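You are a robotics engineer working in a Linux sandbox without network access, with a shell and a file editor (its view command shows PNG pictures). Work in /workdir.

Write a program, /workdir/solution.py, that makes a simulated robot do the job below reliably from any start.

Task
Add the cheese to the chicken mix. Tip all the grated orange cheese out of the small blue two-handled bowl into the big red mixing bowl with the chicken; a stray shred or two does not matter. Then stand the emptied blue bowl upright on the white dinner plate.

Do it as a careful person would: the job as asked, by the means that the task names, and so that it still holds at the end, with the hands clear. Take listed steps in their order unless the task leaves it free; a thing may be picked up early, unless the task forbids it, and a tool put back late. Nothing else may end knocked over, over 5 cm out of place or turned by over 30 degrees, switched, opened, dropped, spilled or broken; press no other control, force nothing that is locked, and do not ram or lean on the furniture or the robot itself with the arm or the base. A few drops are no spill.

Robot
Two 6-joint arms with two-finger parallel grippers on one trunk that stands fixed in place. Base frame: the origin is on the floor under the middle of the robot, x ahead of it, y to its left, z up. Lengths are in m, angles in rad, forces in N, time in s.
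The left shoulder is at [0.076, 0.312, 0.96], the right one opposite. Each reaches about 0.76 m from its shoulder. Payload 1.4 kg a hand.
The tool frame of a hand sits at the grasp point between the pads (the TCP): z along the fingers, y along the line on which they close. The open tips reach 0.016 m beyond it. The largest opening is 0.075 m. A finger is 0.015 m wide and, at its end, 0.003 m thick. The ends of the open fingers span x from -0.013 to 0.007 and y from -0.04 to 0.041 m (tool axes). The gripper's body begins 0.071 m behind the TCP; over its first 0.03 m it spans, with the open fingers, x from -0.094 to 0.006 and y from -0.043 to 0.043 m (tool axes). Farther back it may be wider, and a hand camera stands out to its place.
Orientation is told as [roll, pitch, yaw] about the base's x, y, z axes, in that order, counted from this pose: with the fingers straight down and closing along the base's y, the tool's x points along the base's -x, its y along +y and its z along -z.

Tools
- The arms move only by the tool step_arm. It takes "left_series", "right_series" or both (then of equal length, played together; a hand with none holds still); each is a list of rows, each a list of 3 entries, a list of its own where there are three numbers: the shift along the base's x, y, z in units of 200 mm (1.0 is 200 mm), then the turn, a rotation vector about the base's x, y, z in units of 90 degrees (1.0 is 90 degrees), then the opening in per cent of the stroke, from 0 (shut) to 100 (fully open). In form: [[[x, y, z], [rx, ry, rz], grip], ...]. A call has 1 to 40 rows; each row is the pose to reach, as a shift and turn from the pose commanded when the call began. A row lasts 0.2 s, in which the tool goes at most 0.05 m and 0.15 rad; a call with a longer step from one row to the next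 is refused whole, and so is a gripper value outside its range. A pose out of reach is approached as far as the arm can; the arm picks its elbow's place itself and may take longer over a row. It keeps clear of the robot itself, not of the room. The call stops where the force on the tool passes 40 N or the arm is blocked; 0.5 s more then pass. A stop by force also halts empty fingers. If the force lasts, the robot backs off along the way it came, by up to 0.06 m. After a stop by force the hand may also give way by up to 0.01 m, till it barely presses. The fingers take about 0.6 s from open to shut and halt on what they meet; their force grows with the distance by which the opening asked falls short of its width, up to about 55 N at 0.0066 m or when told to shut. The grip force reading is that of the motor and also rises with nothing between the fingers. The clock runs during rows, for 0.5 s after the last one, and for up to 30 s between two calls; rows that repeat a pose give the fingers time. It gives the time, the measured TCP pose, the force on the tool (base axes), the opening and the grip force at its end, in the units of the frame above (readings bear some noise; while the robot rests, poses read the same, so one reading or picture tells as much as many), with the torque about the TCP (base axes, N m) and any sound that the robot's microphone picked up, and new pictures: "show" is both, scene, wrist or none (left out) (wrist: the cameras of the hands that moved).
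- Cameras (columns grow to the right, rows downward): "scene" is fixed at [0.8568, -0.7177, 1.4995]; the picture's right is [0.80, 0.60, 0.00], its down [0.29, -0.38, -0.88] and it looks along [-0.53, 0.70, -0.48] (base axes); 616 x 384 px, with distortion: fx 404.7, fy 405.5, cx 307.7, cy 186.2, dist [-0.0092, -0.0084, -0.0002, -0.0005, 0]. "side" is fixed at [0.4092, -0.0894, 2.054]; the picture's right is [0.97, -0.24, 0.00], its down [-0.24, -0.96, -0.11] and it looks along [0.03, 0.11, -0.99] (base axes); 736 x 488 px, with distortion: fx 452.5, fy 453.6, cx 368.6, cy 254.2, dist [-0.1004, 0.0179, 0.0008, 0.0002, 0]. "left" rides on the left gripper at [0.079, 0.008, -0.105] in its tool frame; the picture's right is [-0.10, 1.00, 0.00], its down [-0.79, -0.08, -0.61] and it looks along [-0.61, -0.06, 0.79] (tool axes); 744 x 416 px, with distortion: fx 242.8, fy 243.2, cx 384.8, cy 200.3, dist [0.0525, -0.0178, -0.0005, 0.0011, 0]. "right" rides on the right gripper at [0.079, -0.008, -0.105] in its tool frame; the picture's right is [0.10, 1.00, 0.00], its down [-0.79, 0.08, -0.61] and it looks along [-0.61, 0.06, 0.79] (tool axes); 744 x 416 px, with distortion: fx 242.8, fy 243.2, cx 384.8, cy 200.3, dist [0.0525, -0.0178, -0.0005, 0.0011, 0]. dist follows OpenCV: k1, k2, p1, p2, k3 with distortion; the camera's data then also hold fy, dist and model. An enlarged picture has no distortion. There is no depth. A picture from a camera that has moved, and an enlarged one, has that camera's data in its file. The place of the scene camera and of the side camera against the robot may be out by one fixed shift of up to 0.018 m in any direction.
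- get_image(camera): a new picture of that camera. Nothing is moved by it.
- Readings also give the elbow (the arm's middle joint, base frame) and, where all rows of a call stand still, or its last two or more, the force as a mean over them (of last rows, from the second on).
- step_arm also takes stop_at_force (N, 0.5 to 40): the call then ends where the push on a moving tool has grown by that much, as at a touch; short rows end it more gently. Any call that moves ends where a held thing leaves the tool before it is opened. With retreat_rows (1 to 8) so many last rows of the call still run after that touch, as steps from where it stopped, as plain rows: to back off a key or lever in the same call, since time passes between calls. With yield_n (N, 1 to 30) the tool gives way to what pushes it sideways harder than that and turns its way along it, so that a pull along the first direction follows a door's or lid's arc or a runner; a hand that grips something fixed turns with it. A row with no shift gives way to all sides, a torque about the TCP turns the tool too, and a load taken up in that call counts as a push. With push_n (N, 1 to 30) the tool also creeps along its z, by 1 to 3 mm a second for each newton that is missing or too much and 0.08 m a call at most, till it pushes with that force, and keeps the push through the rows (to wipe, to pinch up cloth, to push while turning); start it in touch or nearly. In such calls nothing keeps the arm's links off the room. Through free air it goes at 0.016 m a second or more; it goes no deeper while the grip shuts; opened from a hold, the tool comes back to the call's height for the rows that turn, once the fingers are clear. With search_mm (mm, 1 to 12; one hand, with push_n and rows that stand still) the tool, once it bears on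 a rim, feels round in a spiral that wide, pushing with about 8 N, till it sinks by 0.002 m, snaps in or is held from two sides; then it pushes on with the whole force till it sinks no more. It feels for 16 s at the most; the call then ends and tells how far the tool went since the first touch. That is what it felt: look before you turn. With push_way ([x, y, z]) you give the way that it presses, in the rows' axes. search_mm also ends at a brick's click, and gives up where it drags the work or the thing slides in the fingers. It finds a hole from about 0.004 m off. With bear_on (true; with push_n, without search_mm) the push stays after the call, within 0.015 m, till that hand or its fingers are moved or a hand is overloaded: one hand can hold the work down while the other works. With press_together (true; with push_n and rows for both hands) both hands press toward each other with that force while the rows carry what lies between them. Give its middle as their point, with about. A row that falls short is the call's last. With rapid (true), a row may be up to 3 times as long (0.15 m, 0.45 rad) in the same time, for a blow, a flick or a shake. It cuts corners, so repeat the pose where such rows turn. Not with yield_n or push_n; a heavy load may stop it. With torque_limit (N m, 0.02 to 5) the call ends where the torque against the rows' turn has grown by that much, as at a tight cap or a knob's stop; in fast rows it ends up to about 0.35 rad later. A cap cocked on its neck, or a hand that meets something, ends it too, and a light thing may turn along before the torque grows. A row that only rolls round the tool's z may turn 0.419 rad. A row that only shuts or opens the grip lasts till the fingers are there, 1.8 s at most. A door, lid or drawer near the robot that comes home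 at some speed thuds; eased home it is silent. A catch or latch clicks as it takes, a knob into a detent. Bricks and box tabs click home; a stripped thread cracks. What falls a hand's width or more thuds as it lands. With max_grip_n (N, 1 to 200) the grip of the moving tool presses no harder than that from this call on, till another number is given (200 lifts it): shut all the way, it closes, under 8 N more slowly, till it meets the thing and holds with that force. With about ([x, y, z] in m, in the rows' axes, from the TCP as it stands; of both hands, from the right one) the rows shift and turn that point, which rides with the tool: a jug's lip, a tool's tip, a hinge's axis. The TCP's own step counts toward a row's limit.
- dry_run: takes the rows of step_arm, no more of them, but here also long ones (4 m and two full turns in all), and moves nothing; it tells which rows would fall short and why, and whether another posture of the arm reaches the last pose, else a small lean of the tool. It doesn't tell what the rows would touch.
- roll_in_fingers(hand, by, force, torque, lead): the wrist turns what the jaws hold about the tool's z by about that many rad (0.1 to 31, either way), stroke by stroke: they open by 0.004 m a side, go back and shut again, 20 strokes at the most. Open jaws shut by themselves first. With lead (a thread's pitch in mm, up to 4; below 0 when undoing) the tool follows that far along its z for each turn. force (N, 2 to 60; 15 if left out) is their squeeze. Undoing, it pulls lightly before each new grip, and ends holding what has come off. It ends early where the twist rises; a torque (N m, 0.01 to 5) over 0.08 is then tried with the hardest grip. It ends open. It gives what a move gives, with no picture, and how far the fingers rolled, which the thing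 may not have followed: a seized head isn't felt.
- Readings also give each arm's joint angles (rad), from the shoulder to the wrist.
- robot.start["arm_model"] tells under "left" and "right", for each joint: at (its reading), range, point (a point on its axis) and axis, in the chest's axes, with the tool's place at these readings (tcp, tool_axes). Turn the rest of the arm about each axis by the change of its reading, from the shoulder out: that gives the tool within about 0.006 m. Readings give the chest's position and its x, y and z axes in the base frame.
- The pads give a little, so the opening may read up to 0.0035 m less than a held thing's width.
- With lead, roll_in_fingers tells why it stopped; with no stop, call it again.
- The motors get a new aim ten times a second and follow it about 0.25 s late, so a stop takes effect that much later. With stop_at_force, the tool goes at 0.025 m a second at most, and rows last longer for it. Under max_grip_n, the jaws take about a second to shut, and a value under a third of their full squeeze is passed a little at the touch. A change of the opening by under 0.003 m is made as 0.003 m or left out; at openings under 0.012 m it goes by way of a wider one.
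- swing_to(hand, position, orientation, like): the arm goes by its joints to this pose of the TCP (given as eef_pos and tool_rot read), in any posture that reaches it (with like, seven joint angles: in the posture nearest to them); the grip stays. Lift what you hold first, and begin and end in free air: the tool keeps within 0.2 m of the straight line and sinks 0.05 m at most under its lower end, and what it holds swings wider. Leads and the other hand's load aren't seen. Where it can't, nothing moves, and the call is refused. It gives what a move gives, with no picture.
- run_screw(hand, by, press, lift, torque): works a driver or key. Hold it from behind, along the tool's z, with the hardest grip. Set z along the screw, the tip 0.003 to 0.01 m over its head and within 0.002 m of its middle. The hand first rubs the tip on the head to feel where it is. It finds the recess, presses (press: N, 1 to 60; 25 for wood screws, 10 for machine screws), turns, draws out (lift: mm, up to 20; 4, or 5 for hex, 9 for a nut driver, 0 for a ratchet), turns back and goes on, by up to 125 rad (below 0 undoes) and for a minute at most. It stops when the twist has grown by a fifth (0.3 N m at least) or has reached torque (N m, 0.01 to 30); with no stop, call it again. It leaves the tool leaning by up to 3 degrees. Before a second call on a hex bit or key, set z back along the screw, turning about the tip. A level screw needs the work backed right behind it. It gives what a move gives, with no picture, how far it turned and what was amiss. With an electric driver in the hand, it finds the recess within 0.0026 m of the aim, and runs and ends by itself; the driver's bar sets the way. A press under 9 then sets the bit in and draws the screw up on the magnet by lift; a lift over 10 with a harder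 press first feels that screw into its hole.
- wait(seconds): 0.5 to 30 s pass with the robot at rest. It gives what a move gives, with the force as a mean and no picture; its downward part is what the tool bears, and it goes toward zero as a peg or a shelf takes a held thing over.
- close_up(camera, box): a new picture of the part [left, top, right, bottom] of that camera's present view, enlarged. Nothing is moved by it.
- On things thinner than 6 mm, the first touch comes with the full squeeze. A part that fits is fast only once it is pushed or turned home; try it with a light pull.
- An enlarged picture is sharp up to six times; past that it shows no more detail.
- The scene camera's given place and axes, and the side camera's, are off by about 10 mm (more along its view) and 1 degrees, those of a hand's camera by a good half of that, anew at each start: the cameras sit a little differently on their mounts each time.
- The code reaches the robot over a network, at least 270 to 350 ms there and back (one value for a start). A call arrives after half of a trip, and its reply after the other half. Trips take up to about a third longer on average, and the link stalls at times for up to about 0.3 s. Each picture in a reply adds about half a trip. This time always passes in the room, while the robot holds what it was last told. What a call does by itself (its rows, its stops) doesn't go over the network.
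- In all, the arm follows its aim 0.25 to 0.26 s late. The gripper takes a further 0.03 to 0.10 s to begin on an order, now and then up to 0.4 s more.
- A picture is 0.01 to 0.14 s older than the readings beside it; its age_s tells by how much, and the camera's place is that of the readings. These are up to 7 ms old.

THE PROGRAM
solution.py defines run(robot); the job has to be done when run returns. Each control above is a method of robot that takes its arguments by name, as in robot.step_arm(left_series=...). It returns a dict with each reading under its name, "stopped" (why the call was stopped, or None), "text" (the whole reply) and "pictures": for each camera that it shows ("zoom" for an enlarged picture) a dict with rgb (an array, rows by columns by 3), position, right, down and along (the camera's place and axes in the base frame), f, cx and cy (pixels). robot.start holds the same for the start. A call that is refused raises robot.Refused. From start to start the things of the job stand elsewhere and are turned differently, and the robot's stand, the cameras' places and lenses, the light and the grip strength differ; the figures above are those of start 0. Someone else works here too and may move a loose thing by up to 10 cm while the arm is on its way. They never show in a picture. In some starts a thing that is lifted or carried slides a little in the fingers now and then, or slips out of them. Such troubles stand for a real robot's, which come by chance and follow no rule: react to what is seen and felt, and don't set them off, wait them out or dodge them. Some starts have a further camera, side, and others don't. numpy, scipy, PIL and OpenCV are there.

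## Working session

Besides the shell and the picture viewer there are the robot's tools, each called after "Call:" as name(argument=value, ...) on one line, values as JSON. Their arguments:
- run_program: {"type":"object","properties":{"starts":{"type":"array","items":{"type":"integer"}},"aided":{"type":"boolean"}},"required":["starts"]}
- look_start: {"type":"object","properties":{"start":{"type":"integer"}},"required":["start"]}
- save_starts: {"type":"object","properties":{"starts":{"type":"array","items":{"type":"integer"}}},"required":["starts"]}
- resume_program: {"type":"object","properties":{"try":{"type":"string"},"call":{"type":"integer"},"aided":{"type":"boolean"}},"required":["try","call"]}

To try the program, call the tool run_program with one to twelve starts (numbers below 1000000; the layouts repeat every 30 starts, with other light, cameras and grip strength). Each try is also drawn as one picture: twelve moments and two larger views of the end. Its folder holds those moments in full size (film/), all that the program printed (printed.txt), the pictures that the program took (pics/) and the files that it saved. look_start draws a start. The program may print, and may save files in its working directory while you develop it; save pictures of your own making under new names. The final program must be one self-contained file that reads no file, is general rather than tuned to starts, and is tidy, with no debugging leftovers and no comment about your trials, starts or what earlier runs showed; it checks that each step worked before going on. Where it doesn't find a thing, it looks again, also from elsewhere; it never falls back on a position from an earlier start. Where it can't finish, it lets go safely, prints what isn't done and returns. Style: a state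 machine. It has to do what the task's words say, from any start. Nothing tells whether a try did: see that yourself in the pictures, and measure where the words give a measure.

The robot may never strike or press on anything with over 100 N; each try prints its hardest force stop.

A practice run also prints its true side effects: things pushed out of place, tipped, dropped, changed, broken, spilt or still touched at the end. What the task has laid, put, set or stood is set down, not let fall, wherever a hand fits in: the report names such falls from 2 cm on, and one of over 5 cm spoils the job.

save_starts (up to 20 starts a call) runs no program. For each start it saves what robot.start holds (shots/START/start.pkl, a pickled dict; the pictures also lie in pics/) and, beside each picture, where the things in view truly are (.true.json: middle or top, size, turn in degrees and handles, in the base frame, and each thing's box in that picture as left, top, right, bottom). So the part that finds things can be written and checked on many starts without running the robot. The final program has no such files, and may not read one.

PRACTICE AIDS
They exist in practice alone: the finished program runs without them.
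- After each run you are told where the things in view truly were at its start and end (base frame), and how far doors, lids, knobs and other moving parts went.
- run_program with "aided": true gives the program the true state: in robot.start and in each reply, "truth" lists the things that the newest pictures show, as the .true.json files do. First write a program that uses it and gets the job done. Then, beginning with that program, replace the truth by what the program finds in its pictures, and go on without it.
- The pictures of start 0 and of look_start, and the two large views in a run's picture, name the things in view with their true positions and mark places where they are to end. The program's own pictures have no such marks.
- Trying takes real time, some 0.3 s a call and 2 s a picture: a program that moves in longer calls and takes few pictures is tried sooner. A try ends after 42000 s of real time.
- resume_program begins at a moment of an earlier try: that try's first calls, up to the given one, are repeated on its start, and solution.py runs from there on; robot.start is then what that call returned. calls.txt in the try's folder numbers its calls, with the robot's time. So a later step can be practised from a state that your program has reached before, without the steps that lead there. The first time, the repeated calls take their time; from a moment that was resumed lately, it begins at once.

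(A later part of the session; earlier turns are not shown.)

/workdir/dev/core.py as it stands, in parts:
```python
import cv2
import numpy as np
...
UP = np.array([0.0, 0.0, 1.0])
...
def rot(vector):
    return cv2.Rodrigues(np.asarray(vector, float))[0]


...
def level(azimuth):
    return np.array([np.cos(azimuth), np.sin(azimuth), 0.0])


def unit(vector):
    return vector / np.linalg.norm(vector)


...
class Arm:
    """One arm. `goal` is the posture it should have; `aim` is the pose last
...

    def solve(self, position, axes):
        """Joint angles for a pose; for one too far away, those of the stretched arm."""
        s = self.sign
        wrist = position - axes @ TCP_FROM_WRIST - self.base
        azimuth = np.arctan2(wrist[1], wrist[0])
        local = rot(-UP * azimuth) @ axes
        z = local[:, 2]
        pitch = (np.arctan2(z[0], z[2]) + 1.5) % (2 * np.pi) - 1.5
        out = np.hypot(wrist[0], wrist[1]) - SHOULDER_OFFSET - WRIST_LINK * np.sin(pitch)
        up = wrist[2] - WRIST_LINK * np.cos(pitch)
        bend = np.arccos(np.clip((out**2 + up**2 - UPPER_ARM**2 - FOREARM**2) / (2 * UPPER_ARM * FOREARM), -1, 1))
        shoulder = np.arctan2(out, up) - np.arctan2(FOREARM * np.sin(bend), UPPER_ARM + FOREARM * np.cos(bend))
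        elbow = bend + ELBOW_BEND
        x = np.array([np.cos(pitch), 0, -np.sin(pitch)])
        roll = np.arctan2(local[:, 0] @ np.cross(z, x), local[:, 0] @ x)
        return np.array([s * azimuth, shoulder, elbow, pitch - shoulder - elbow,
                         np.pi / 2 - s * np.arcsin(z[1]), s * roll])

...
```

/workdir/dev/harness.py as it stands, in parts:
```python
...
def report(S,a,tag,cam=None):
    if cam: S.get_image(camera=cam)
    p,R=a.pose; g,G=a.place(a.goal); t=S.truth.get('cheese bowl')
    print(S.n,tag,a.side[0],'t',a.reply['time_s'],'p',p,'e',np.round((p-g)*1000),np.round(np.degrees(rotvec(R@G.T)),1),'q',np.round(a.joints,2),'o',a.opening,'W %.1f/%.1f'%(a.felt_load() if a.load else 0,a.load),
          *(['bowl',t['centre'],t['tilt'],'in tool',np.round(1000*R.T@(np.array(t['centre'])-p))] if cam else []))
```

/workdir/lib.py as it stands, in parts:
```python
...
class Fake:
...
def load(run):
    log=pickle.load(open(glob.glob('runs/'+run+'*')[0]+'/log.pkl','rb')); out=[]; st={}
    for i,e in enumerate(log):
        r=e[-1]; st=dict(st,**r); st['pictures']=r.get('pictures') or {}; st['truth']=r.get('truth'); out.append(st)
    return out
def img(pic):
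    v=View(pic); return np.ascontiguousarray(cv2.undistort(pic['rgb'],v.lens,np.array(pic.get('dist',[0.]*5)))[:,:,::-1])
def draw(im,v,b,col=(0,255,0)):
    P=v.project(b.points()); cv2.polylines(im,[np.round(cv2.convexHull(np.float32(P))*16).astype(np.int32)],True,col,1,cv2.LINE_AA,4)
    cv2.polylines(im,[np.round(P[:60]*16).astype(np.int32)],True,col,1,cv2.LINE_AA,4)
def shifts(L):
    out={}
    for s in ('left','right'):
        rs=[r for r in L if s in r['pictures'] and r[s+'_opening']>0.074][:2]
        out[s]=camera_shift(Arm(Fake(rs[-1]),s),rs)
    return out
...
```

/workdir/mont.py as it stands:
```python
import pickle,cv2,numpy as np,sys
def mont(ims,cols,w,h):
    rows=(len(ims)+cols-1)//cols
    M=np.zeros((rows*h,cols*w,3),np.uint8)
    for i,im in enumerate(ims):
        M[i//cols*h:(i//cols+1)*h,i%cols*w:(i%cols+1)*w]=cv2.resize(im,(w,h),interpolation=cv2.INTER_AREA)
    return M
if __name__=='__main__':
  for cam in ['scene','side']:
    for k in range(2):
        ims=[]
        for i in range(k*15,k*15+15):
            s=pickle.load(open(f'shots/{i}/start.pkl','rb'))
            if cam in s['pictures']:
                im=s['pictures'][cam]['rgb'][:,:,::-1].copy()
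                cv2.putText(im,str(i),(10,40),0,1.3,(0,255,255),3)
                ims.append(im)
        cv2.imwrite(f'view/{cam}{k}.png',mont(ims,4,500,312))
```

View /workdir/view/a.png

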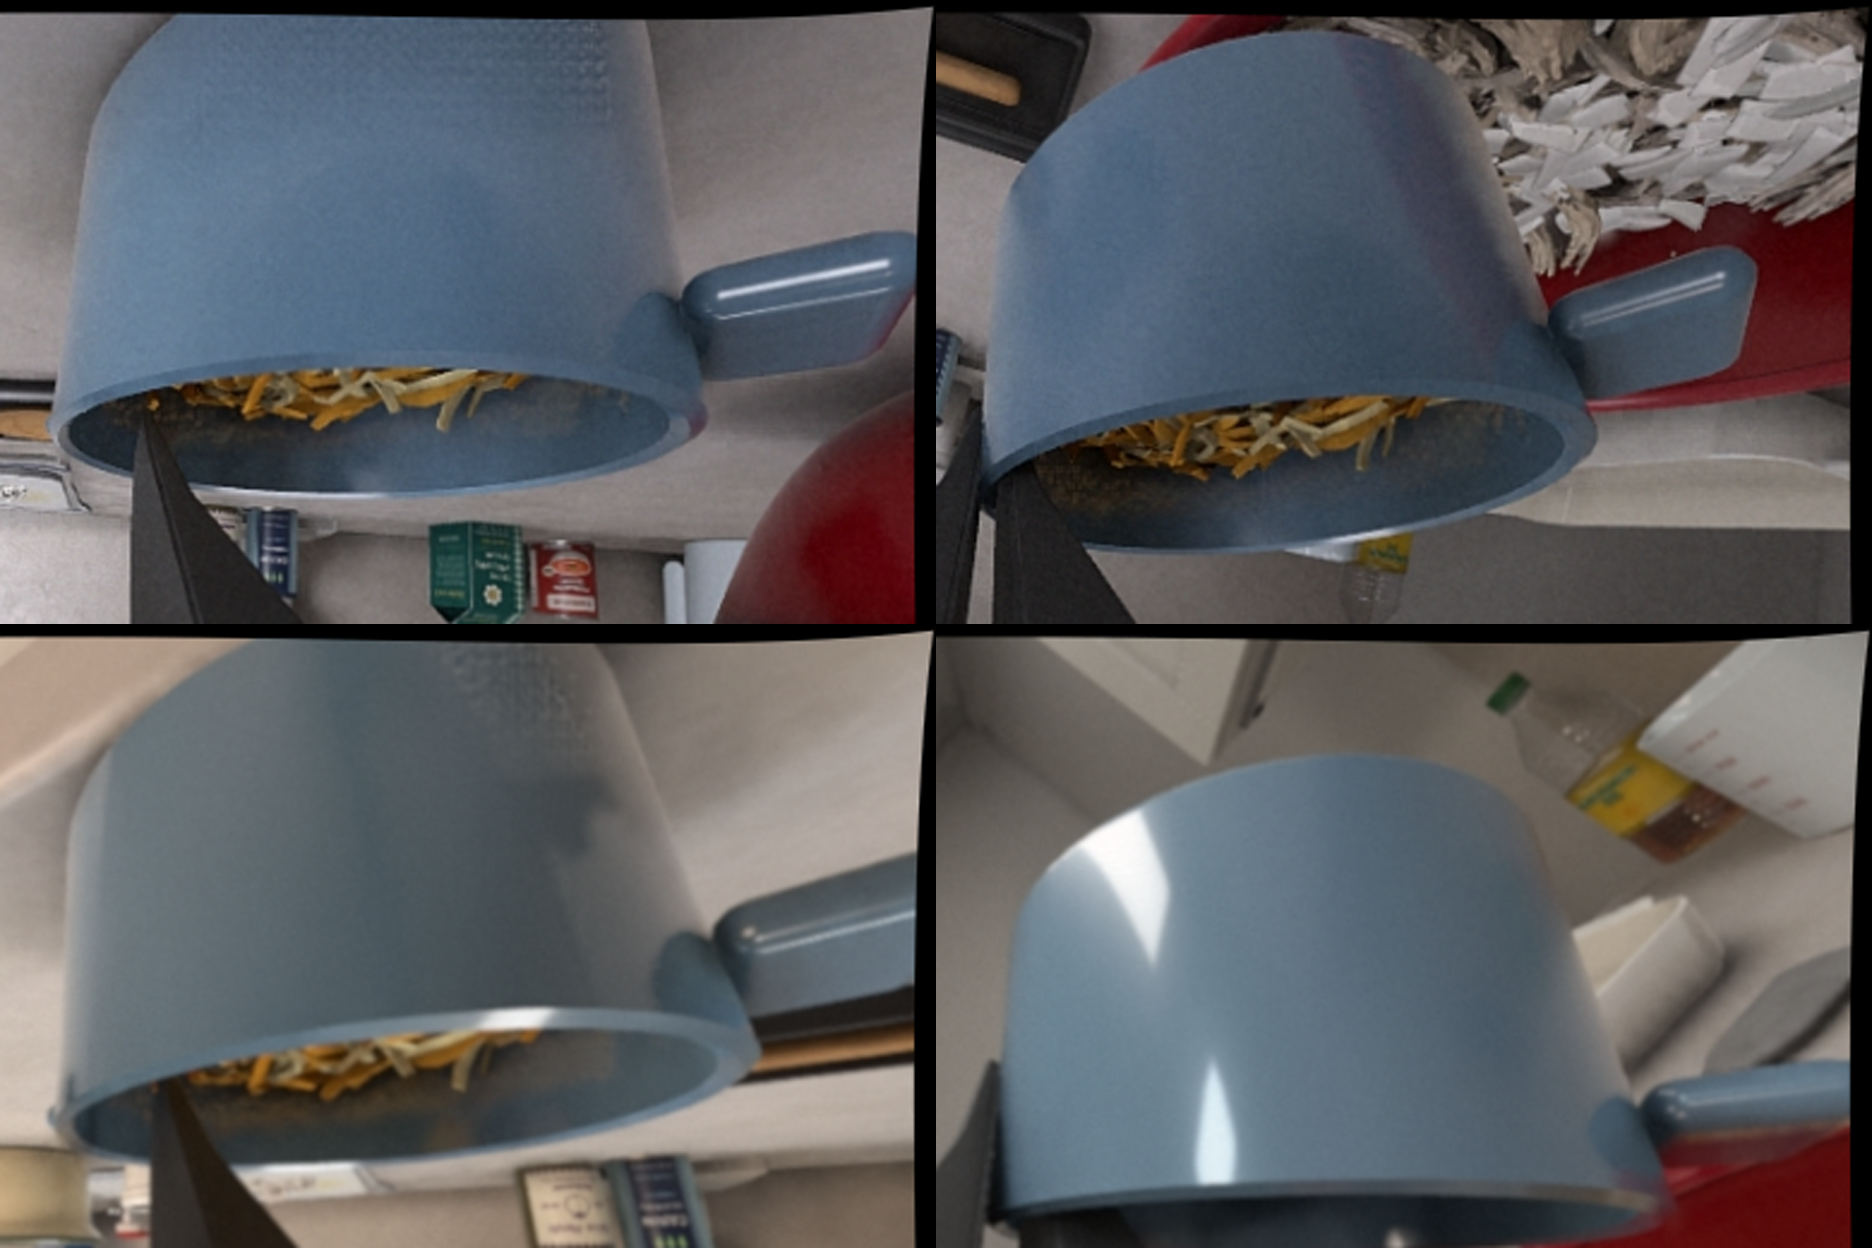

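```bash
cd /workdir; cat > dev/vision.py <<'EOF'


# ---------------------------------------------------------------- vision

COUNTER_Z = 0.91
CIRCLE = np.array([level(a) for a in np.linspace(0, 2 * np.pi, 72, endpoint=False)])
BEARINGS = np.array([level(a)[:2] for a in np.linspace(0, 2 * np.pi, 120, endpoint=False)])


@dataclass
class Shape:
    """A round vessel: rings of (radius, depth under the rim), its mouth's radius, its colour."""
    rings: tuple
    mouth: float
    colour: str

    @property
    def height(self):
        return self.rings[-1][1]


CHEESE_BOWL = Shape(((0.059, 0.0), (0.058, 0.070), (0.056, 0.072)), 0.055, "blue")
MIXING_BOWL = Shape(((0.1375, 0.0), (0.1375, 0.008), (0.112, 0.06), (0.095, 0.088), (0.065, 0.112)), 0.0, "red")
PLATE = Shape(((0.134, 0.0),), 0.0, "white")


def upright_on(axis):
    """The least turn that takes the vertical to the axis."""
    normal = np.cross(UP, axis)
    return rot(normal * np.arctan2(np.linalg.norm(normal), axis[2]) / (np.linalg.norm(normal) + 1e-12))


class View:
    """An undistorted picture with its camera, and its colours against the room's grey."""

    def __init__(self, picture, shift=0.0):
        self.lens = np.array([[picture["f"], 0, picture["cx"]],
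                              [0, picture.get("fy", picture["f"]), picture["cy"]], [0, 0, 1]])
        self.position = np.array(picture["position"]) + shift
        self.axes = np.array([picture["right"], picture["down"], picture["along"]])
        rgb = np.asarray(picture["rgb"], np.float32) + 8
        rgb = cv2.undistort(rgb, self.lens, np.array(picture.get("dist", [0.0] * 5)))
        self.valid = cv2.erode(np.uint8(rgb.min(axis=2) >= 7.9), np.ones((9, 9)), borderValue=0) > 0
        logs = np.log(cv2.GaussianBlur(np.maximum(rgb, 8), (0, 0), 0.9))
        light = logs.mean(axis=2)
        red, blue = logs[..., 0] - logs[..., 1], logs[..., 2] - logs[..., 1]
        grey = self.valid & (light > np.percentile(light, 40)) & (light < np.log(245)) & (np.hypot(red, blue) < 0.3)
        if not grey.any():
            grey = self.valid
        self.light, red, blue = (c - np.median(c[grey]) for c in (light, red, blue))
        self.tint = {"blue": np.clip(blue - red, 0, 0.35) * (blue < 0.5),
                     "red": np.clip(red / 3, 0, 0.35) * (blue > -0.2),
                     "orange": np.clip(-blue / 3, 0, 0.35) * (red > 0.05),
                     "white": np.zeros_like(light)}

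    def mask(self, colour):
        mask = np.uint8((self.tint[colour] > 0.17) & self.valid)
        return cv2.morphologyEx(cv2.morphologyEx(mask, cv2.MORPH_CLOSE, np.ones((3, 3))), cv2.MORPH_OPEN, np.ones((2, 2)))

    def project(self, points):
        seen = (np.asarray(points) - self.position) @ self.axes.T @ self.lens.T
        return seen[..., :2] / np.maximum(seen[..., 2:], 0.01)

    def ray(self, pixel):
        return unit(self.axes.T @ np.linalg.solve(self.lens, [pixel[0], pixel[1], 1.0]))

    def hull(self, points):
        """Mask of the convex body with these corners."""
        mask = np.zeros(self.valid.shape, np.uint8)
        corners = np.clip(self.project(points), -5000, 5000).astype(np.float32)
        cv2.fillConvexPoly(mask, np.round(cv2.convexHull(corners)).astype(np.int32), 1)
        return (mask > 0) & self.valid

    def sample(self, image, pixels):
        return cv2.remap(np.float32(image), np.float32(pixels), None, cv2.INTER_LINEAR)

    def slope(self, image, lines, normals):
        """The image's slope along each line of pixels, and across it."""
        dx, dy = (self.sample(cv2.Sobel(np.float32(image), -1, *d) / 8 * self.valid, lines) for d in ((1, 0), (0, 1)))
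        return dx * normals[:, :1] + dy * normals[:, 1:], np.abs(dy * normals[:, :1] - dx * normals[:, 1:])


def camera_shift(arm, replies):
    """Where the hand's camera really sits against its open fingertips, in tool axes; None if unclear."""
    tips = np.array([[0.006, side * (arm.opening / 2 + 0.002), 0.016] for side in (-1, 1)])
    position, axes = arm.pose
    views = [View(reply["pictures"][arm.side]) for reply in replies]
    view = views[-1]
    expected = view.project(position + tips @ axes.T)
    across = unit(expected[1] - expected[0])
    found = []
    for side, pixel in zip((-1, 1), expected):
        wedge = np.array([[-2, 0], [-5, 16], [-5, 28], [21, 28], [2, 0]]) @ [side * across, [-across[1], across[0]]]
        finger = np.zeros((81, 81), np.uint8)
        cv2.fillPoly(finger, [np.round(wedge + 40).astype(np.int32)], 1)
        around = cv2.dilate(finger, np.ones((7, 7))) - finger
        finger[62:] = around[62:] = 0
        kernel = np.float32(around / around.sum() - finger / finger.sum())
        corner = np.round(pixel).astype(int) - 32
        match = sum(cv2.filter2D(v.light, -1, kernel) for v in views)[corner[1]:corner[1] + 65, corner[0]:corner[0] + 65]
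        found.append(corner + cv2.minMaxLoc(match)[3])
    fit = least_squares(lambda shift: (view.project(position + (tips - shift) @ axes.T) - found).ravel(), np.zeros(3))
    return fit.x if np.abs(fit.fun).max() < 4 and np.linalg.norm(fit.x) < 0.03 else None


@dataclass
class Body:
    """A vessel's place: its rim's middle and its axis. `support` is the share of its edges seen there."""
    shape: Shape
    centre: np.ndarray
    axis: np.ndarray
    support: float = 0.0

    def ring(self, radius, depth=0.0):
        return self.centre + radius * CIRCLE @ upright_on(self.axis).T - depth * self.axis

    def points(self):
        return np.vstack([self.ring(*ring) for ring in self.shape.rings])

    def moved(self, change):
        """Shifted by the first three numbers and tilted by the last two."""
        return Body(self.shape, self.centre + change[:3], unit(upright_on(self.axis) @ [change[3], change[4], 1.0]))

    def around(self, view, pixels, doubt):
        """The body moved till its outline runs through most of these pixels."""
        def misfit(change, scale):
            reach = (view.project(self.moved(change).points()) @ BEARINGS.T).max(axis=0)
            gaps = (some @ BEARINGS.T - reach).max(axis=1)
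            gaps = np.sign(gaps) * scale * np.sqrt(np.log1p((gaps / scale) ** 2))
            return np.concatenate([gaps * np.sqrt(8 / len(some)), change / doubt])

        some, change = pixels[::1 + len(pixels) // 200], np.zeros(5)
        for scale in (12, 5):
            change = least_squares(misfit, change, args=(scale,), x_scale=doubt, max_nfev=15).x
        return self.moved(change)

    def edges(self, view):
        """Points on the outline and the mouth, their outward normals in the picture, and which is which."""
        loops = [(self.points(), 1)]
        if self.shape.mouth and (view.position - self.centre) @ self.axis > 0.004:
            loops.append((self.ring(self.shape.mouth), -1))
        points, normals, kinds = [], [], []
        for loop, kind in loops:
            pixels = np.float32(np.clip(view.project(loop), -3000, 3000))
            order = cv2.convexHull(pixels, returnPoints=False)[:, 0]
            sides = pixels[np.roll(order, -1)] - pixels[order]
            lengths = np.linalg.norm(sides, axis=1) + 1e-6
            steps = np.linspace(0, lengths.sum(), int(np.clip(lengths.sum() / 5, 60, 160)), endpoint=False)
            side = np.searchsorted(np.cumsum(lengths), steps, side="right")
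            share = 1 - (np.cumsum(lengths)[side] - steps) / lengths[side]
            points.append(loop[order][side] + share[:, None] * (loop[np.roll(order, -1)] - loop[order])[side])
            normals.append(sides[side, ::-1] * [1, -1] / lengths[side, None])
            kinds.append(np.full(len(side), kind))
        return np.vstack(points), np.vstack(normals), np.concatenate(kinds)

    def snapped(self, view, doubt, reaches=(16, 6, 3)):
        """The body moved onto the picture's edges; `doubt` tells how far off it may be."""
        body, change, dice = self, np.zeros(5), np.random.default_rng(0)
        for reach in reaches:
            points, normals, kinds = body.edges(view)
            pixels = view.project(points)
            seen = view.sample(view.valid, pixels[:, None])[:, 0] > 0.99
            if seen.sum() < 25:
                return Body(self.shape, self.centre, self.axis)
            points, normals, kinds, pixels = points[seen], normals[seen], kinds[seen, None], pixels[seen]
            offsets = np.arange(-reach - 2, reach + 2.1, 0.5)
            lines = pixels[:, None] + offsets[:, None] * normals[:, None]
            light, light_across = view.slope(view.light, lines, normals)
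            tint, tint_across = view.slope(view.tint[self.shape.colour], lines, normals)
            strength = (np.maximum(np.where(kinds > 0, np.abs(light), light) - light_across, 0)
                        + np.maximum(-kinds * tint - tint_across, 0))
            peak = (strength >= np.roll(strength, 1, axis=1)) & (strength > np.roll(strength, -1, axis=1))
            peak[:, [0, -1]] = False
            weights = peak * strength**2 / (strength**2 + 0.015**2)
            best = np.argsort(-weights, axis=1)[:, :5]
            gaps, weights = offsets[best], np.take_along_axis(weights, best, axis=1)

            plane = upright_on(body.axis)
            ways = [np.eye(3)[k] for k in range(3)]
            ways += [np.cross(np.cross(body.axis, plane[:, k]), points - body.centre) for k in range(2)]
            gain = np.array([np.sum((view.project(points + 1e-4 * way) - pixels) * normals, axis=1) / 1e-4 for way in ways]).T
            worth, firm = 40 / len(points), np.diag(doubt**-2.0)
            spread = np.linalg.inv(gain.T @ gain / len(points) * 12 / reach**2 + firm)
            steps = dice.multivariate_normal(np.zeros(5), spread, 60 if reach > 3 else 2)
            steps[0] = 0
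            for width in (max(reach / 4, 1.0), max(reach / 6, 1.0), max(reach / 8, 1.0), 1.2, 1.0, 1.0, 1.0):
                match = weights * np.exp(-0.5 * ((gaps - (steps @ gain.T)[..., None]) / (1.3 * width)) ** 2)
                gap, match = gaps[np.arange(len(gaps)), match.argmax(axis=2)], match.max(axis=2)
                pull = match * worth / width**2
                steps = np.linalg.solve(np.einsum("sn,ni,nj->sij", pull, gain, gain) + firm,
                                        ((pull * gap) @ gain - firm @ change)[..., None])[..., 0]
            winner = np.argmax(1.7 * worth * match.sum(axis=1) - 0.5 * np.sum(((change + steps) / doubt) ** 2, axis=1))
            body, change = body.moved(steps[winner]), change + steps[winner]
            body.support = float(match[winner].mean())
        return body


def doubts(shift, tilt):
    return np.array([shift] * 3 + [tilt] * 2)


def blobs(view, mask):
    """For each patch of the mask: its middle, its area and its outline within the picture."""
    inside = cv2.erode(np.uint8(view.valid), np.ones((5, 5))) > 0
    for outline in cv2.findContours(mask, cv2.RETR_EXTERNAL, cv2.CHAIN_APPROX_NONE)[0]:
        moments = cv2.moments(cv2.convexHull(outline))
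        pixels = outline[:, 0]
        pixels = pixels[inside[pixels[:, 1], pixels[:, 0]]]
        if cv2.contourArea(outline) > 200 and len(pixels) > 30:
            yield np.array([moments["m10"], moments["m01"]]) / moments["m00"], moments["m00"], np.float64(pixels)


def standing(view, shape):
    """Vessels of this shape and colour that stand on the counter."""
    found = []
    for middle, area, pixels in blobs(view, view.mask(shape.colour)):
        ray = view.ray(middle)
        if ray[2] > -0.15:
            continue
        centre = view.position + ray * (COUNTER_Z + 0.6 * shape.height - view.position[2]) / ray[2]
        guess = Body(shape, centre + 0.4 * shape.height * UP, UP)
        if 0.3 < area / max(view.hull(guess.points()).sum(), 1) < 2.2:
            found.append(guess.around(view, pixels, doubts(0.04, 0.04)).snapped(view, doubts(0.02, 0.05), (10, 4, 3)))
    return found


def near(view, guess, doubt):
    """The vessel that covers most of the guess's outline, or None."""
    inside = view.hull(guess.points())
    count, labels = cv2.connectedComponents(view.mask(guess.shape.colour))
    shares = np.bincount(labels[inside], minlength=count)
    shares[0] = 0
    if shares.max() < 0.15 * max(inside.sum(), 500):
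        return None
    patches = [pixels for _, _, pixels in blobs(view, np.uint8(shares > 0.1 * shares.max())[labels])]
    if not patches:
        return None
    fits = [body.snapped(view, doubt) for body in (guess, guess.around(view, np.vstack(patches), doubt * [1, 1, 1, 0.4, 0.4]))]
    return max(fits, key=lambda body: body.support)
EOF
sed -i 's/^import cv2$/from dataclasses import dataclass\n\nimport cv2/' dev/core.py
python - <<'EOF'
s=open('/workdir/lib.py').read()
s=s.replace("cv2.polylines(im,[np.round(P[:60]*16)","cv2.polylines(im,[np.round(v.project(b.ring(b.shape.mouth or b.shape.rings[0][0]))*16)")
open('/workdir/lib.py','w').write(s)
EOF
cat > t1.py <<'EOF'
from lib import *
import sys
ims=[]
for run in sys.argv[1:]:
    L=load(run); sh=shifts(L); print(run,sh)
    for i,r in enumerate(L):
        if 'right' not in r['pictures'] or i==0: continue
        T={t['name']:t for t in r['truth'] or []}
        if 'cheese bowl' not in T: continue
        t=T['cheese bowl']; c=np.array(t['centre']); v=view(r,'right',sh); p,R=Arm(Fake(r),'right').pose; t0=time.time()
        if c[2]<0.95 and r['right_opening']>0.07: b=min(standing(v,CHEESE_BOWL),key=lambda b:np.linalg.norm(b.centre-c),default=None)
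        elif c[2]<0.95: b=near(v,Body(CHEESE_BOWL,c+0.036*UP,UP),doubts(0.015,0.07))
        else:
            ax=R@[-np.sin(0.72),0,-np.cos(0.72)]; b=near(v,Body(CHEESE_BOWL,p+R@[0,0.057,0]+0.018*ax,ax),doubts(0.012,0.12))
        im=img(r['pictures']['right'])
        if b:
            draw(im,v,b); print(i,'o',r['right_opening'],'err',np.round((b.centre-0.036*b.axis-c)*1000),'axis',np.round(np.degrees(b.axis[:2]),1),t['tilt'],'sup %.2f'%b.support,'tool',np.round(R.T@(b.centre-p)*1000,1),np.round(R.T@b.axis,2),'%.1fs'%(time.time()-t0))
        else: print(i,None)
        cv2.putText(im,f'{run} {i}',(305,280),0,0.6,(0,255,255),2); ims.append(im[:290,290:744])
cv2.imwrite('view/a.png',mont(ims[:20],4,454,290))
EOF
python t1.py 012_start0 010_start4
```

```text
012_start0 {'left': array([ 0.0043,  0.0003, -0.0016]), 'right': array([-0.0036,  0.0066,  0.0023])}
1 o 0.0752 err [  8.   8. -14.] axis [-1.2 -1.6] 0 sup 0.78 tool [-21.1  37.9 271.7] [-0.6  -0.03 -0.8 ] 0.9s
3 o 0.0752 err [ 6.  5. -8.] axis [-0.6 -1.1] 0 sup 0.76 tool [ 13.7  62.2 138. ] [-0.67 -0.02 -0.75] 0.2s
6 o 0.038 err [ 2.  2. -3.] axis [ 0.4 -1.5] 0 sup 0.77 tool [24.6 58.3 38.1] [-0.68 -0.02 -0.73] 0.2s
8 o 0.038 err [ 3.  2. -3.] axis [ 1.3 -1.2] 0 sup 0.72 tool [ 6.7 58.8  4.3] [-0.69 -0.01 -0.72] 0.2s
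12 o 0.0068 err [ 7.  0. -3.] axis [1.7 0. ] 0 sup 0.80 tool [-11.6  57.5  -5.5] [-0.69  0.03 -0.72] 0.2s
14 o 0.0064 err [ 7.  2. -1.] axis [3.  2.9] 4 sup 0.77 tool [-9.6 58.  -4.5] [-0.68  0.06 -0.73] 0.2s
17 o 0.0036 err [ 7.  1. -2.] axis [-12.6   9.1] 17 sup 0.67 tool [-7.  57.1  3.6] [-0.56  0.04 -0.82] 0.2s
32 o 0.0036 err [ 8.  3. -3.] axis [-42.4  -5.1] 133 sup 0.71 tool [-6.4 57.7  0.9] [-0.56  0.03 -0.83] 0.2s
35 o 0.0036 err [ 7. -0. -1.] axis [-13.7   8.8] 18 sup 0.68 tool [-5.2 59.1  3.9] [-0.59  0.05 -0.81] 0.2s
010_start4 {'left': array([ 0.0054,  0.0057, -0.0017]), 'right': array([0.0001, 0.0022, 0.0085])}
1 o 0.0749 err [ 29. -15.  -2.] axis [-3.5  4.4] 0 sup 0.78 tool [-79.2 -24.  302.9] [-0.57  0.08 -0.82] 0.4s
3 o 0.0749 err [ 3. -7.  3.] axis [-0.5  3.8] 0 sup 0.72 tool [ -4.5  57.3 127.1] [-0.6   0.04 -0.8 ] 0.3s
4 o 0.0381 err [-1. -6.  2.] axis [-0.9  4.4] 0 sup 0.72 tool [26.2 50.5 36.4] [-0.61  0.06 -0.79] 0.2s
5 o 0.0381 err [-1. -2.  1.] axis [0.1 4.3] 0 sup 0.64 tool [ 6.3 56.3 -1. ] [-0.61  0.06 -0.79] 0.2s
7 o 0.0129 err [ 2. -2.  2.] axis [0.8 4.7] 0 sup 0.77 tool [ -7.7  57.9 -15.3] [-0.61  0.07 -0.79] 0.2s
8 o 0.0073 err [ 2. -2.  2.] axis [0.  4.4] 1 sup 0.76 tool [-13.7  57.9 -13.3] [-0.61  0.06 -0.79] 0.2s
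10 o 0.0073 err [ 2. -2.  3.] axis [6.1 4.3] 6 sup 0.74 tool [-13.9  58.3 -12.8] [-0.6   0.06 -0.8 ] 0.2s
11 o 0.0073 err [ 4.  4. 11.] axis [-14.5  16. ] 18 sup 0.72 tool [-13.9  57.6 -12.5] [-0.6   0.06 -0.8 ] 0.2s
12 o 0.0073 err [-1.  6. 17.] axis [-36.4  21.2] 42 sup 0.67 tool [-12.9  59.  -14.1] [-0.59  0.07 -0.8 ] 0.2s
14 o 0.0073 err [-3.  4. 20.] axis [-48.2  15.5] 59 sup 0.63 tool [-13.7  57.4 -13.7] [-0.6   0.05 -0.8 ] 0.2s
16 o 0.0073 err [-4.  2. 25.] axis [-54.6   9. ] 71 sup 0.58 tool [-14.1  56.9 -14.1] [-0.6   0.04 -0.8 ] 0.2s
18 o 0.0066 err [-5.  0. 21.] axis [-55.9   3.7] 76 sup 0.55 tool [-14.4  56.7 -17.3] [-0.63  0.01 -0.78] 0.2s
20 o 0.0066 err [ 6. 11. 22.] axis [-56.5   2.9] 89 sup 0.58 tool [-16.7  63.3  -0.2] [-0.64  0.14 -0.75] 0.2s
22 o 0.0066 err [-6.  3. 22.] axis [-52.8  -8.1] 105 sup 0.60 tool [-15.   58.3 -13.6] [-0.57  0.04 -0.82] 0.2s
24 o 0.0066 err [-10.  -2.  21.] axis [-38.2  -8. ] 132 sup 0.72 tool [-15.   57.3 -13.9] [-0.56  0.03 -0.83] 0.2s
27 o 0.0063 err [-2.  1. 15.] axis [-33.3  29.3] 48 sup 0.61 tool [-14.7  57.5 -12.9] [-0.54  0.02 -0.84] 0.3s
```

View /workdir/view/a.png

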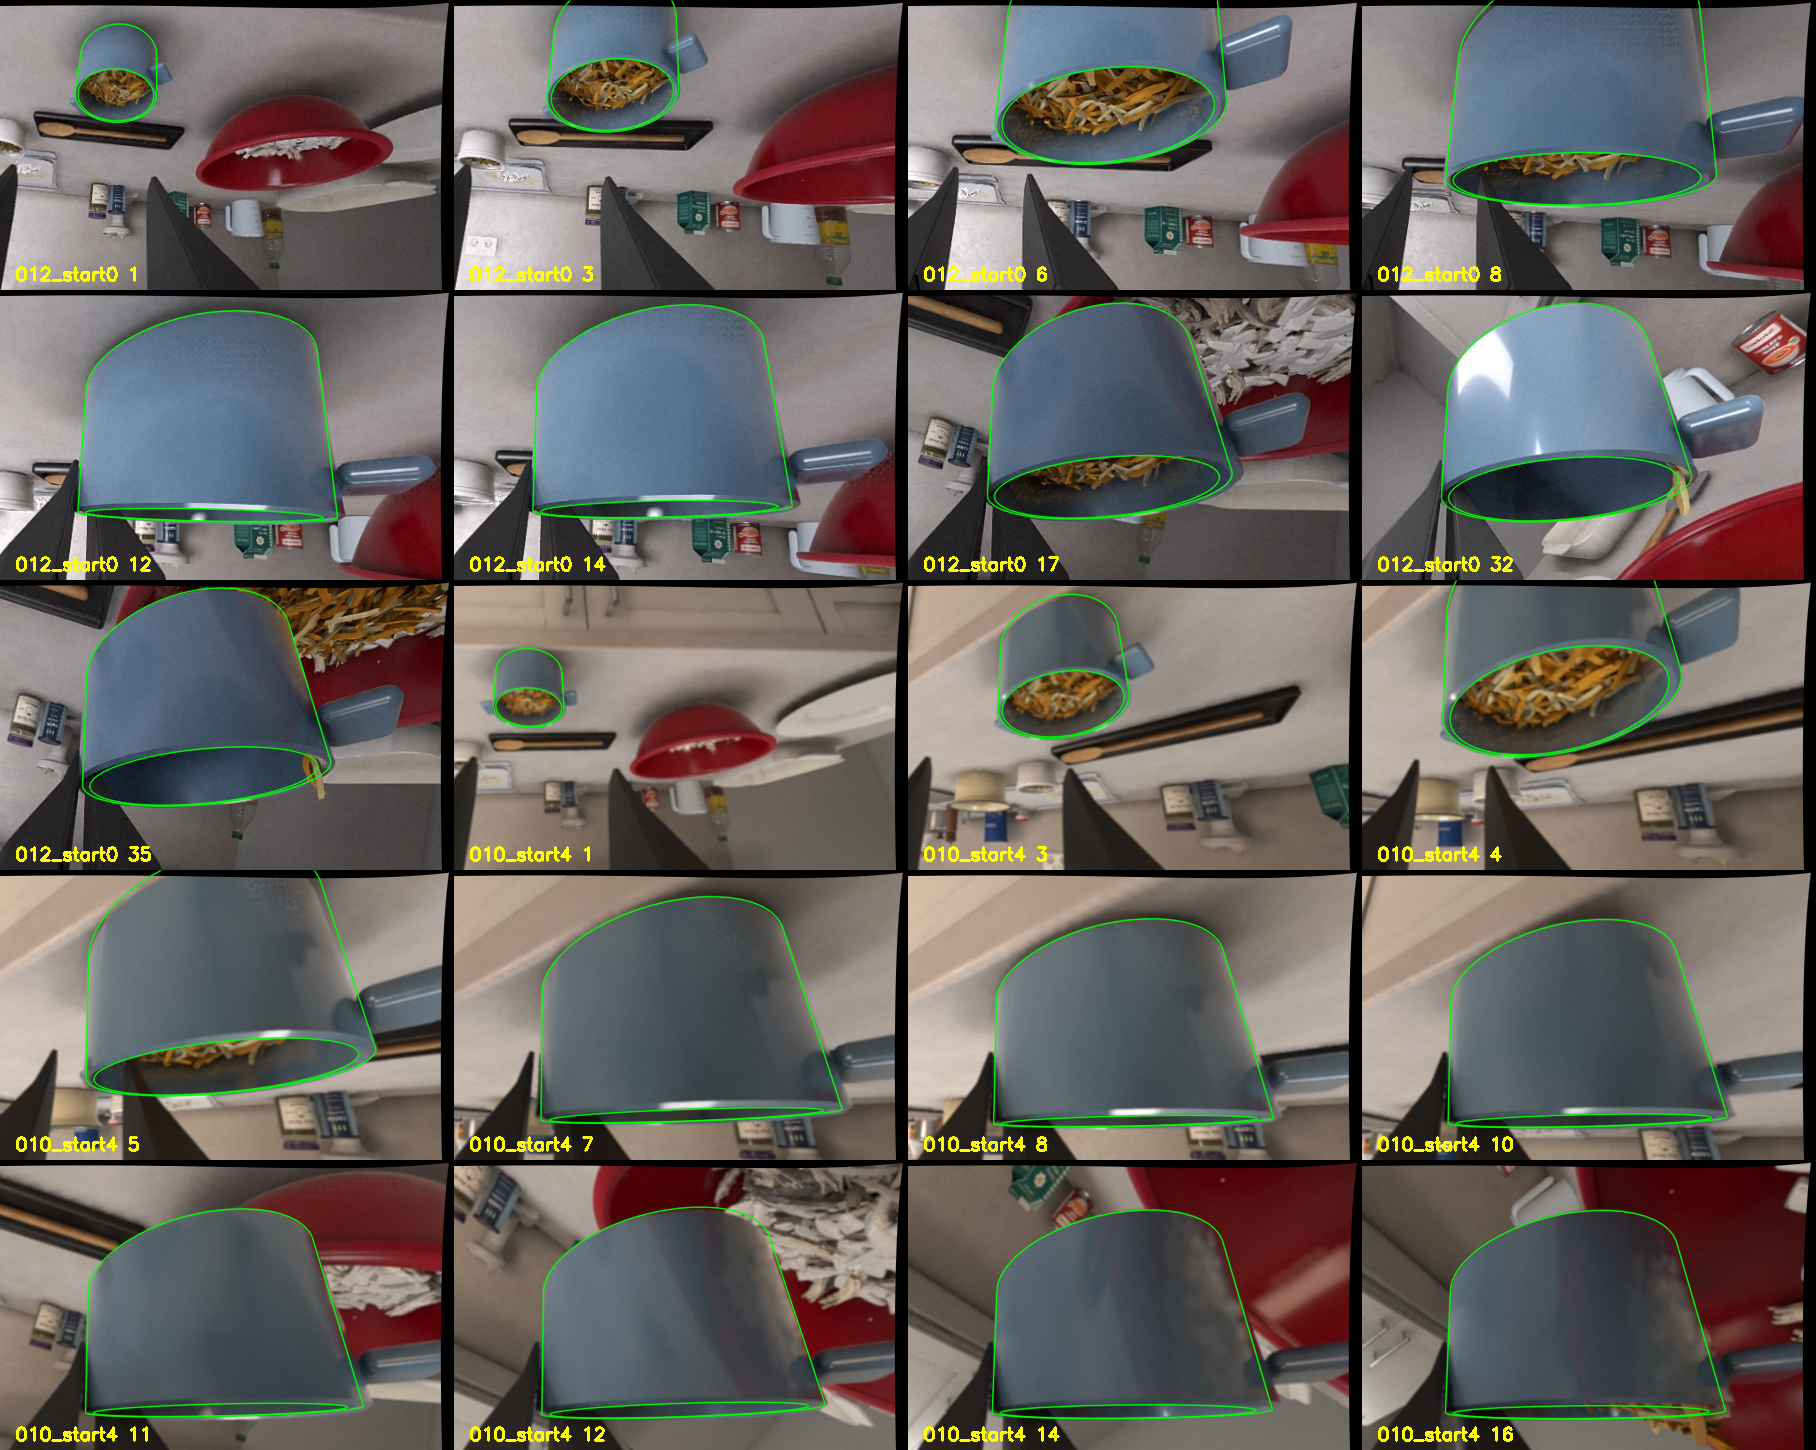

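```bash
cd /workdir; cat > t3.py <<'EOF'
from lib import *
data=[]
for run,idx in [('012_start0',[1,3,6,8,12,14,32,35]),('010_start4',[3,4,5,8,11,24]),('010_start0',[3,4,5,8,10])]:
    L=load(run); sh=shifts(L)
    for i in idx:
        r=L[i]; T={t['name']:t for t in r['truth'] or []}; c=np.array(T['cheese bowl']['centre']); v=view(r,'right',sh); p,R=Arm(Fake(r),'right').pose
        if c[2]<0.95: b=near(v,Body(CHEESE_BOWL,c+0.036*UP,UP),doubts(0.015,0.07))
        else:
            ax=R@[-np.sin(0.72),0,-np.cos(0.72)]; b=near(v,Body(CHEESE_BOWL,p+R@[0,0.057,0]+0.018*ax,ax),doubts(0.012,0.12))
        data.append((v,b))
def sc(x):
    S=Shape(((0.059,0),(x[0],x[3]-x[4]),(x[0]-x[2],x[3])),x[1],'blue')
    return np.mean([Body(S,b.centre,b.axis).snapped(v,doubts(0.01,0.1),(3,3)).support for v,b in data])
x=np.array([0.058,0.055,0.002,0.072,0.002]); best=sc(x); print(best)
for step in (0.001,0.001,0.0005):
    for k in range(5):
        for sg in (1,-1):
            while True:
                y=x.copy(); y[k]+=sg*step
                if y.min()<0: break
                s=sc(y)
                if s>best+0.001: best,x=s,y
                else: break
    print(x,best)
EOF
python t3.py
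cat > t4.py <<'EOF'
from lib import *
data=[]
for run in ['012_start0','010_start4','007_start5','007_start15']:
    L=load(run); sh=shifts(L); T={}
    for r in L[:4]:
        T.update({t['name']:t for t in r['truth'] or []})
    for i,r in enumerate(L[:3]):
        for cam in r['pictures']:
            if i==0 and cam in sh: continue
            v=view(r,cam,sh); c=np.array(T['mixing bowl']['centre'])+0.056*UP
            b=min(standing(v,MIXING_BOWL),key=lambda b:np.linalg.norm(b.centre-c),default=None)
            if b and cam!='side' and b.support>0.25: data.append((v,b,img(r['pictures'][cam]),c))
def shape(x): return Shape(((0.1375,0),(0.1375,x[0]),(x[1],0.04),(x[2],0.06),(x[3],0.08),(x[4],0.1),(x[5],0.112)),0,'red')
def sc(x): return np.mean([Body(shape(x),b.centre,b.axis).snapped(v,doubts(0.02,0.1),(6,3)).support for v,b,_,_ in data])
x=np.array([0.006,0.12,0.112,0.098,0.078,0.062]); best=sc(x); print(len(data),best)
for step in (0.004,0.003,0.002,0.001):
    for k in range(6):
        for sg in (1,-1):
            while True:
                y=x.copy(); y[k]+=sg*step
                if y.min()<0: break
                s=sc(y)
                if s>best+0.001: best,x=s,y
                else: break
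    print(x,best)
ims=[]
for v,b,im,c in data:
    b=Body(shape(x),b.centre,b.axis).snapped(v,doubts(0.02,0.1),(6,3)); draw(im,v,b); print(np.round((b.centre-c)*1000),np.degrees(b.axis[:2]).round(1),round(b.support,2))
    u=np.clip(v.project(b.centre).astype(int),[130,90],np.array(im.shape[1::-1])-[130,90]); ims.append(im[u[1]-90:u[1]+90,u[0]-130:u[0]+130])
cv2.imwrite('view/a.png',mont(ims,4,468,324))
EOF
python t4.py
```

```text
0.7380948515516466
[0.056 0.055 0.002 0.072 0.002] 0.7540798458255957
[0.056 0.055 0.002 0.072 0.002] 0.7540798458255957
[0.056  0.0555 0.002  0.072  0.002 ] 0.7562437021500609
14 0.8594027290013292
[0.006 0.12  0.112 0.098 0.078 0.062] 0.8594027290013292
[0.003 0.12  0.112 0.098 0.081 0.062] 0.8656100813033689
[0.003 0.12  0.112 0.098 0.081 0.062] 0.8656100813033689
[0.003 0.12  0.111 0.098 0.081 0.062] 0.8667489906610956
[ 13. -10.   3.] [-0.2 -0.6] 0.85
[11. 16. -9.] [ 1.5 -0.8] 0.88
[  6. -16. -30.] [ 1.  -3.3] 0.83
[ -2. -89. -55.] [0.8 1.8] 0.88
[ -3. -55. -40.] [-0.3 -0.5] 0.86
[ 17.  15. -29.] [-0.9  5.6] 0.9
[ -2. -91. -56.] [0.9 1.8] 0.89
[38. -5.  4.] [ 0.8 -0.9] 0.8
[-19. -28.   7.] [-0.9 -2.2] 0.91
[-20. -29.   6.] [-0.5 -2.1] 0.91
[  5.  16. -37.] [ 6.9 -1.5] 0.85
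[ 24. -20. -24.] [ 1.1 -2.1] 0.86
[ 25. -15. -20.] [ 1.7 -2.6] 0.85
[  1.  22. -33.] [ 6.9 -0.9] 0.87
```

View /workdir/view/a.png

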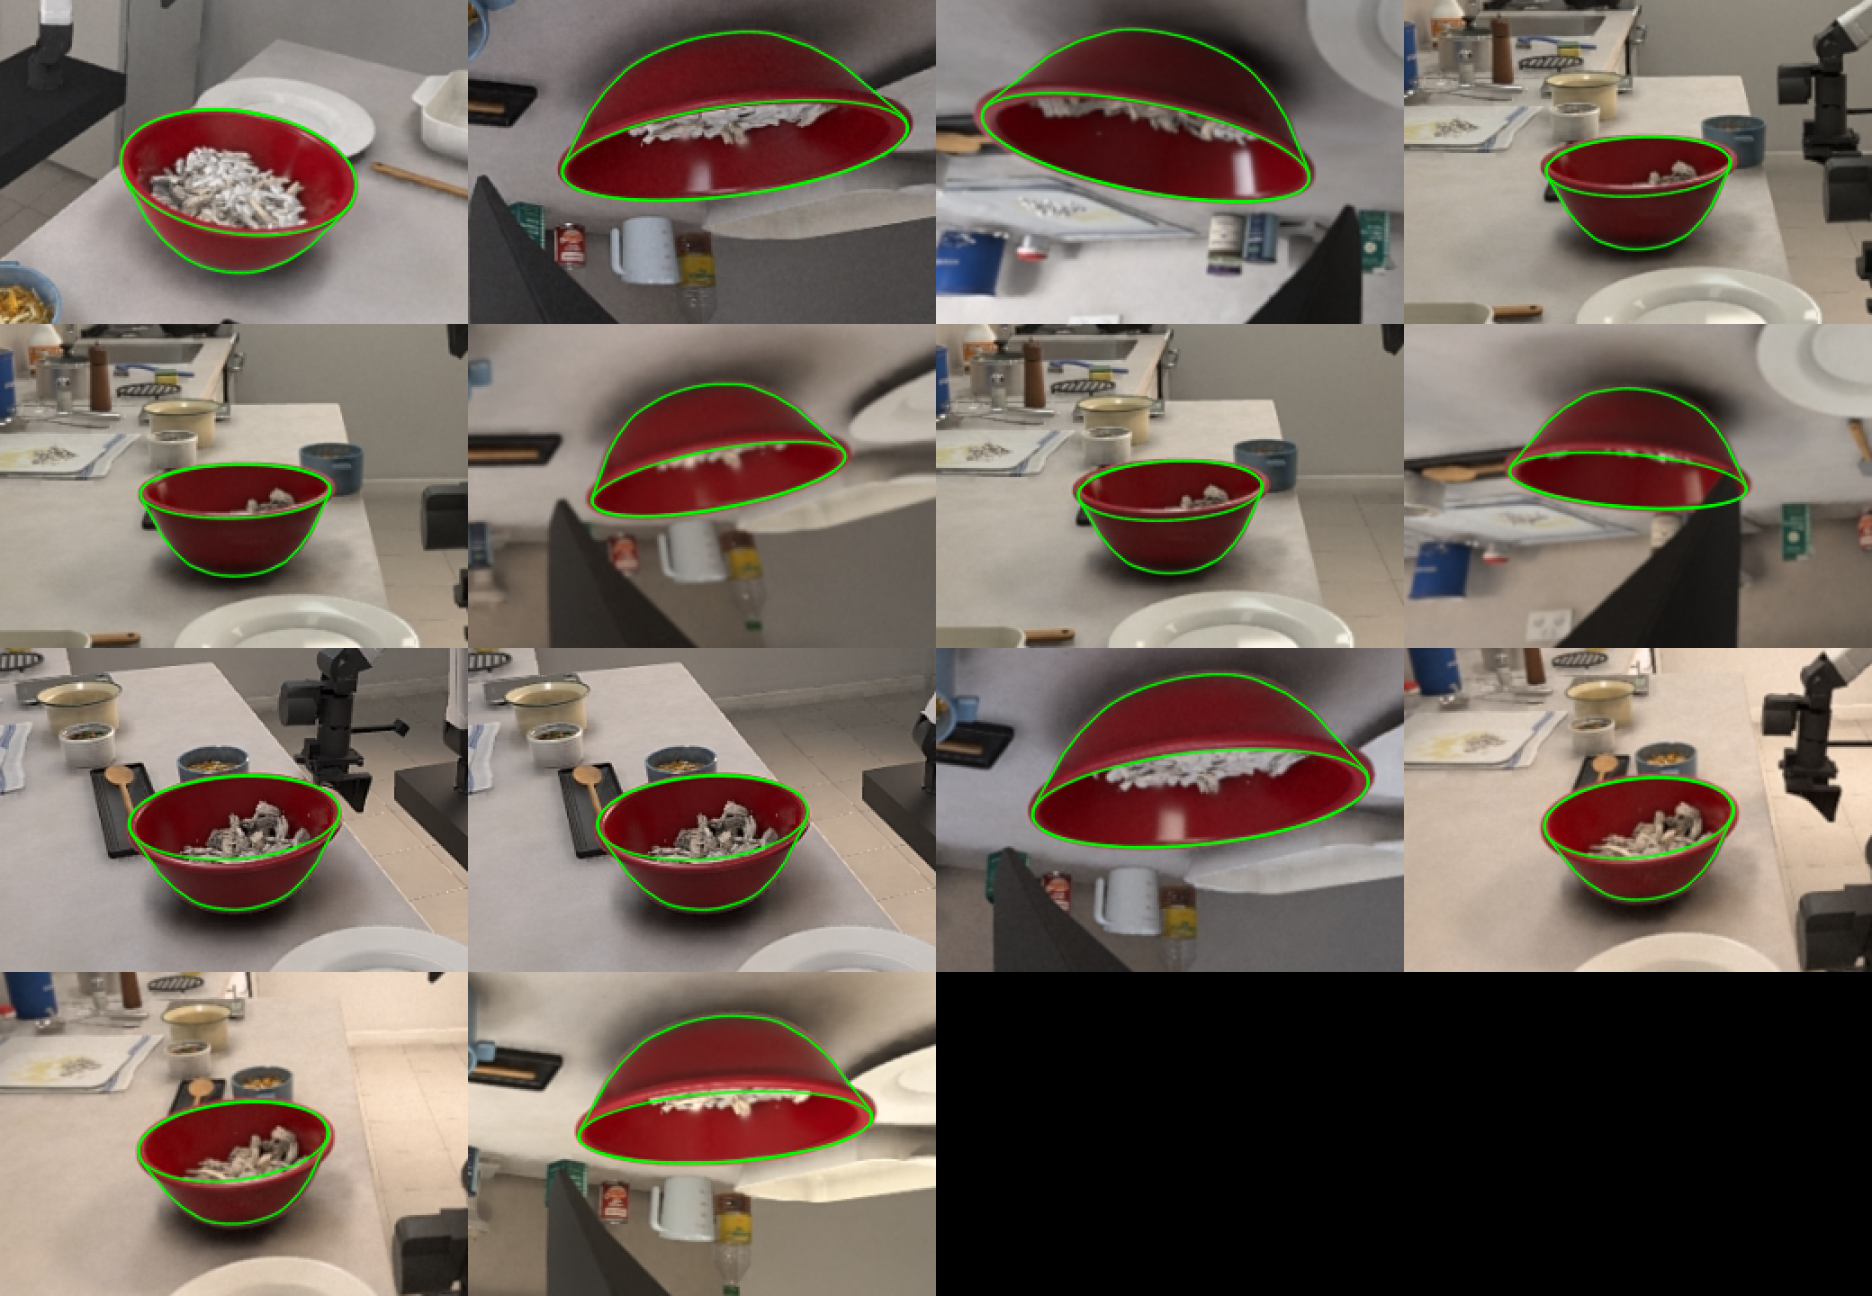

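```bash
cd /workdir; sed -i 's/^CHEESE_BOWL = .*/CHEESE_BOWL = Shape(((0.059, 0.0), (0.0565, 0.070), (0.0545, 0.072)), 0.0553, "blue")/' dev/vision.py
cat >> lib.py <<'EOF'
def shot(i):
    s=pickle.load(open(f'/workdir/shots/{i}/start.pkl','rb')); th={}
    for f in glob.glob(f'/workdir/shots/{i}/pics/*.true.json'):
        for t in json.load(open(f))['things']: th[t['name']]=t
    return s,th
EOF
cat > t4.py <<'EOF'
from lib import *
data=[]
for i in range(0,40,2):
    s,T=shot(i); v=View(s['pictures']['scene']); c=np.array(T['mixing bowl']['centre'])+0.056*UP
    b=min(standing(v,MIXING_BOWL),key=lambda b:np.linalg.norm(b.centre-c),default=None)
    if b and b.support>0.6:
        d=b.centre-v.position; b.centre=v.position+unit(d)*np.linalg.norm(c-v.position); b.axis=UP
        data.append((v,b,img(s['pictures']['scene']),c))
def shape(x): return Shape(((x[7],0),(x[6],0.003),(x[6],x[0]),(x[1],0.04),(x[2],0.06),(x[3],0.08),(x[4],0.1),(x[5],0.112)),0,'red')
def fit(x): return [Body(shape(x),b.centre,b.axis).snapped(v,doubts(0.02,0.02),(4,3)) for v,b,_,_ in data]
def sc(x):
    F=fit(x); e=np.mean([np.linalg.norm(f.centre-d[0].position)/np.linalg.norm(d[3]-d[0].position)-1 for f,d in zip(F,data)])
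    return np.mean([f.support for f in F])-3*abs(e)
x=np.array([0.007,0.115,0.106,0.093,0.075,0.058,0.1375,0.134]); best=sc(x); print(len(data),best)
for step in (0.003,0.002,0.001):
    for k in range(8):
        for sg in (1,-1):
            while True:
                y=x.copy(); y[k]+=sg*step
                if y.min()<0: break
                s=sc(y)
                if s>best+0.001: best,x=s,y
                else: break
    print(x,best)
ims=[]
for (v,b,im,c),b in zip(data,fit(x)):
    draw(im,v,b); print(np.round((b.centre-c)*1000),np.degrees(b.axis[:2]).round(1),round(b.support,2))
    u=np.clip(v.project(b.centre).astype(int),[100,70],np.array(im.shape[1::-1])-[100,70]); ims.append(im[u[1]-70:u[1]+70,u[0]-100:u[0]+100])
cv2.imwrite('view/a.png',mont(ims[:8],4,400,280))
EOF
python t4.py
```

```text
20 0.8298014488548909
[0.004  0.115  0.103  0.093  0.072  0.049  0.1375 0.128 ] 0.8653477197092737
[0.004  0.115  0.103  0.093  0.072  0.043  0.1355 0.13  ] 0.8833930298584352
[0.005  0.115  0.103  0.093  0.072  0.043  0.1355 0.13  ] 0.886610354414045
[ 17. -21.  13.] [-0.2 -0.7] 0.9
[-7. -6. -5.] [ 0.  -1.1] 0.88
[ -7. -10. -23.] [ 0.1 -1.6] 0.89
[-24.  10. -16.] [0.8 0.6] 0.93
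[27. 24. -9.] [ 0.3 -1.4] 0.87
[  1. -25. -10.] [-0.5  0.5] 0.91
[37. 10. 14.] [ 0.1 -1.3] 0.92
[-16.   7. -19.] [-0.3 -1.1] 0.85
[  3.  14. -10.] [-0.5  1.3] 0.92
[ 37. -17.  20.] [-0.4 -0.6] 0.9
[-8. -5.  7.] [-0.7 -0.6] 0.85
[15. -9. 13.] [-0.5 -1.2] 0.87
[12. 17. 25.] [-0.9 -0.7] 0.87
[-18.  -8. -10.] [-1.3 -0.8] 0.9
[ 14. -22.  -3.] [-1.  -1.4] 0.89
[10. 10. -1.] [ 0.6 -1.5] 0.87
[32.  4. 10.] [ 0.2 -0.8] 0.87
[ -0. -19.  -4.] [-0.1  0.6] 0.9
[-11.  -7.   5.] [-0.2 -1.2] 0.91
[  4.   8. -20.] [ 0.2 -2. ] 0.87
```

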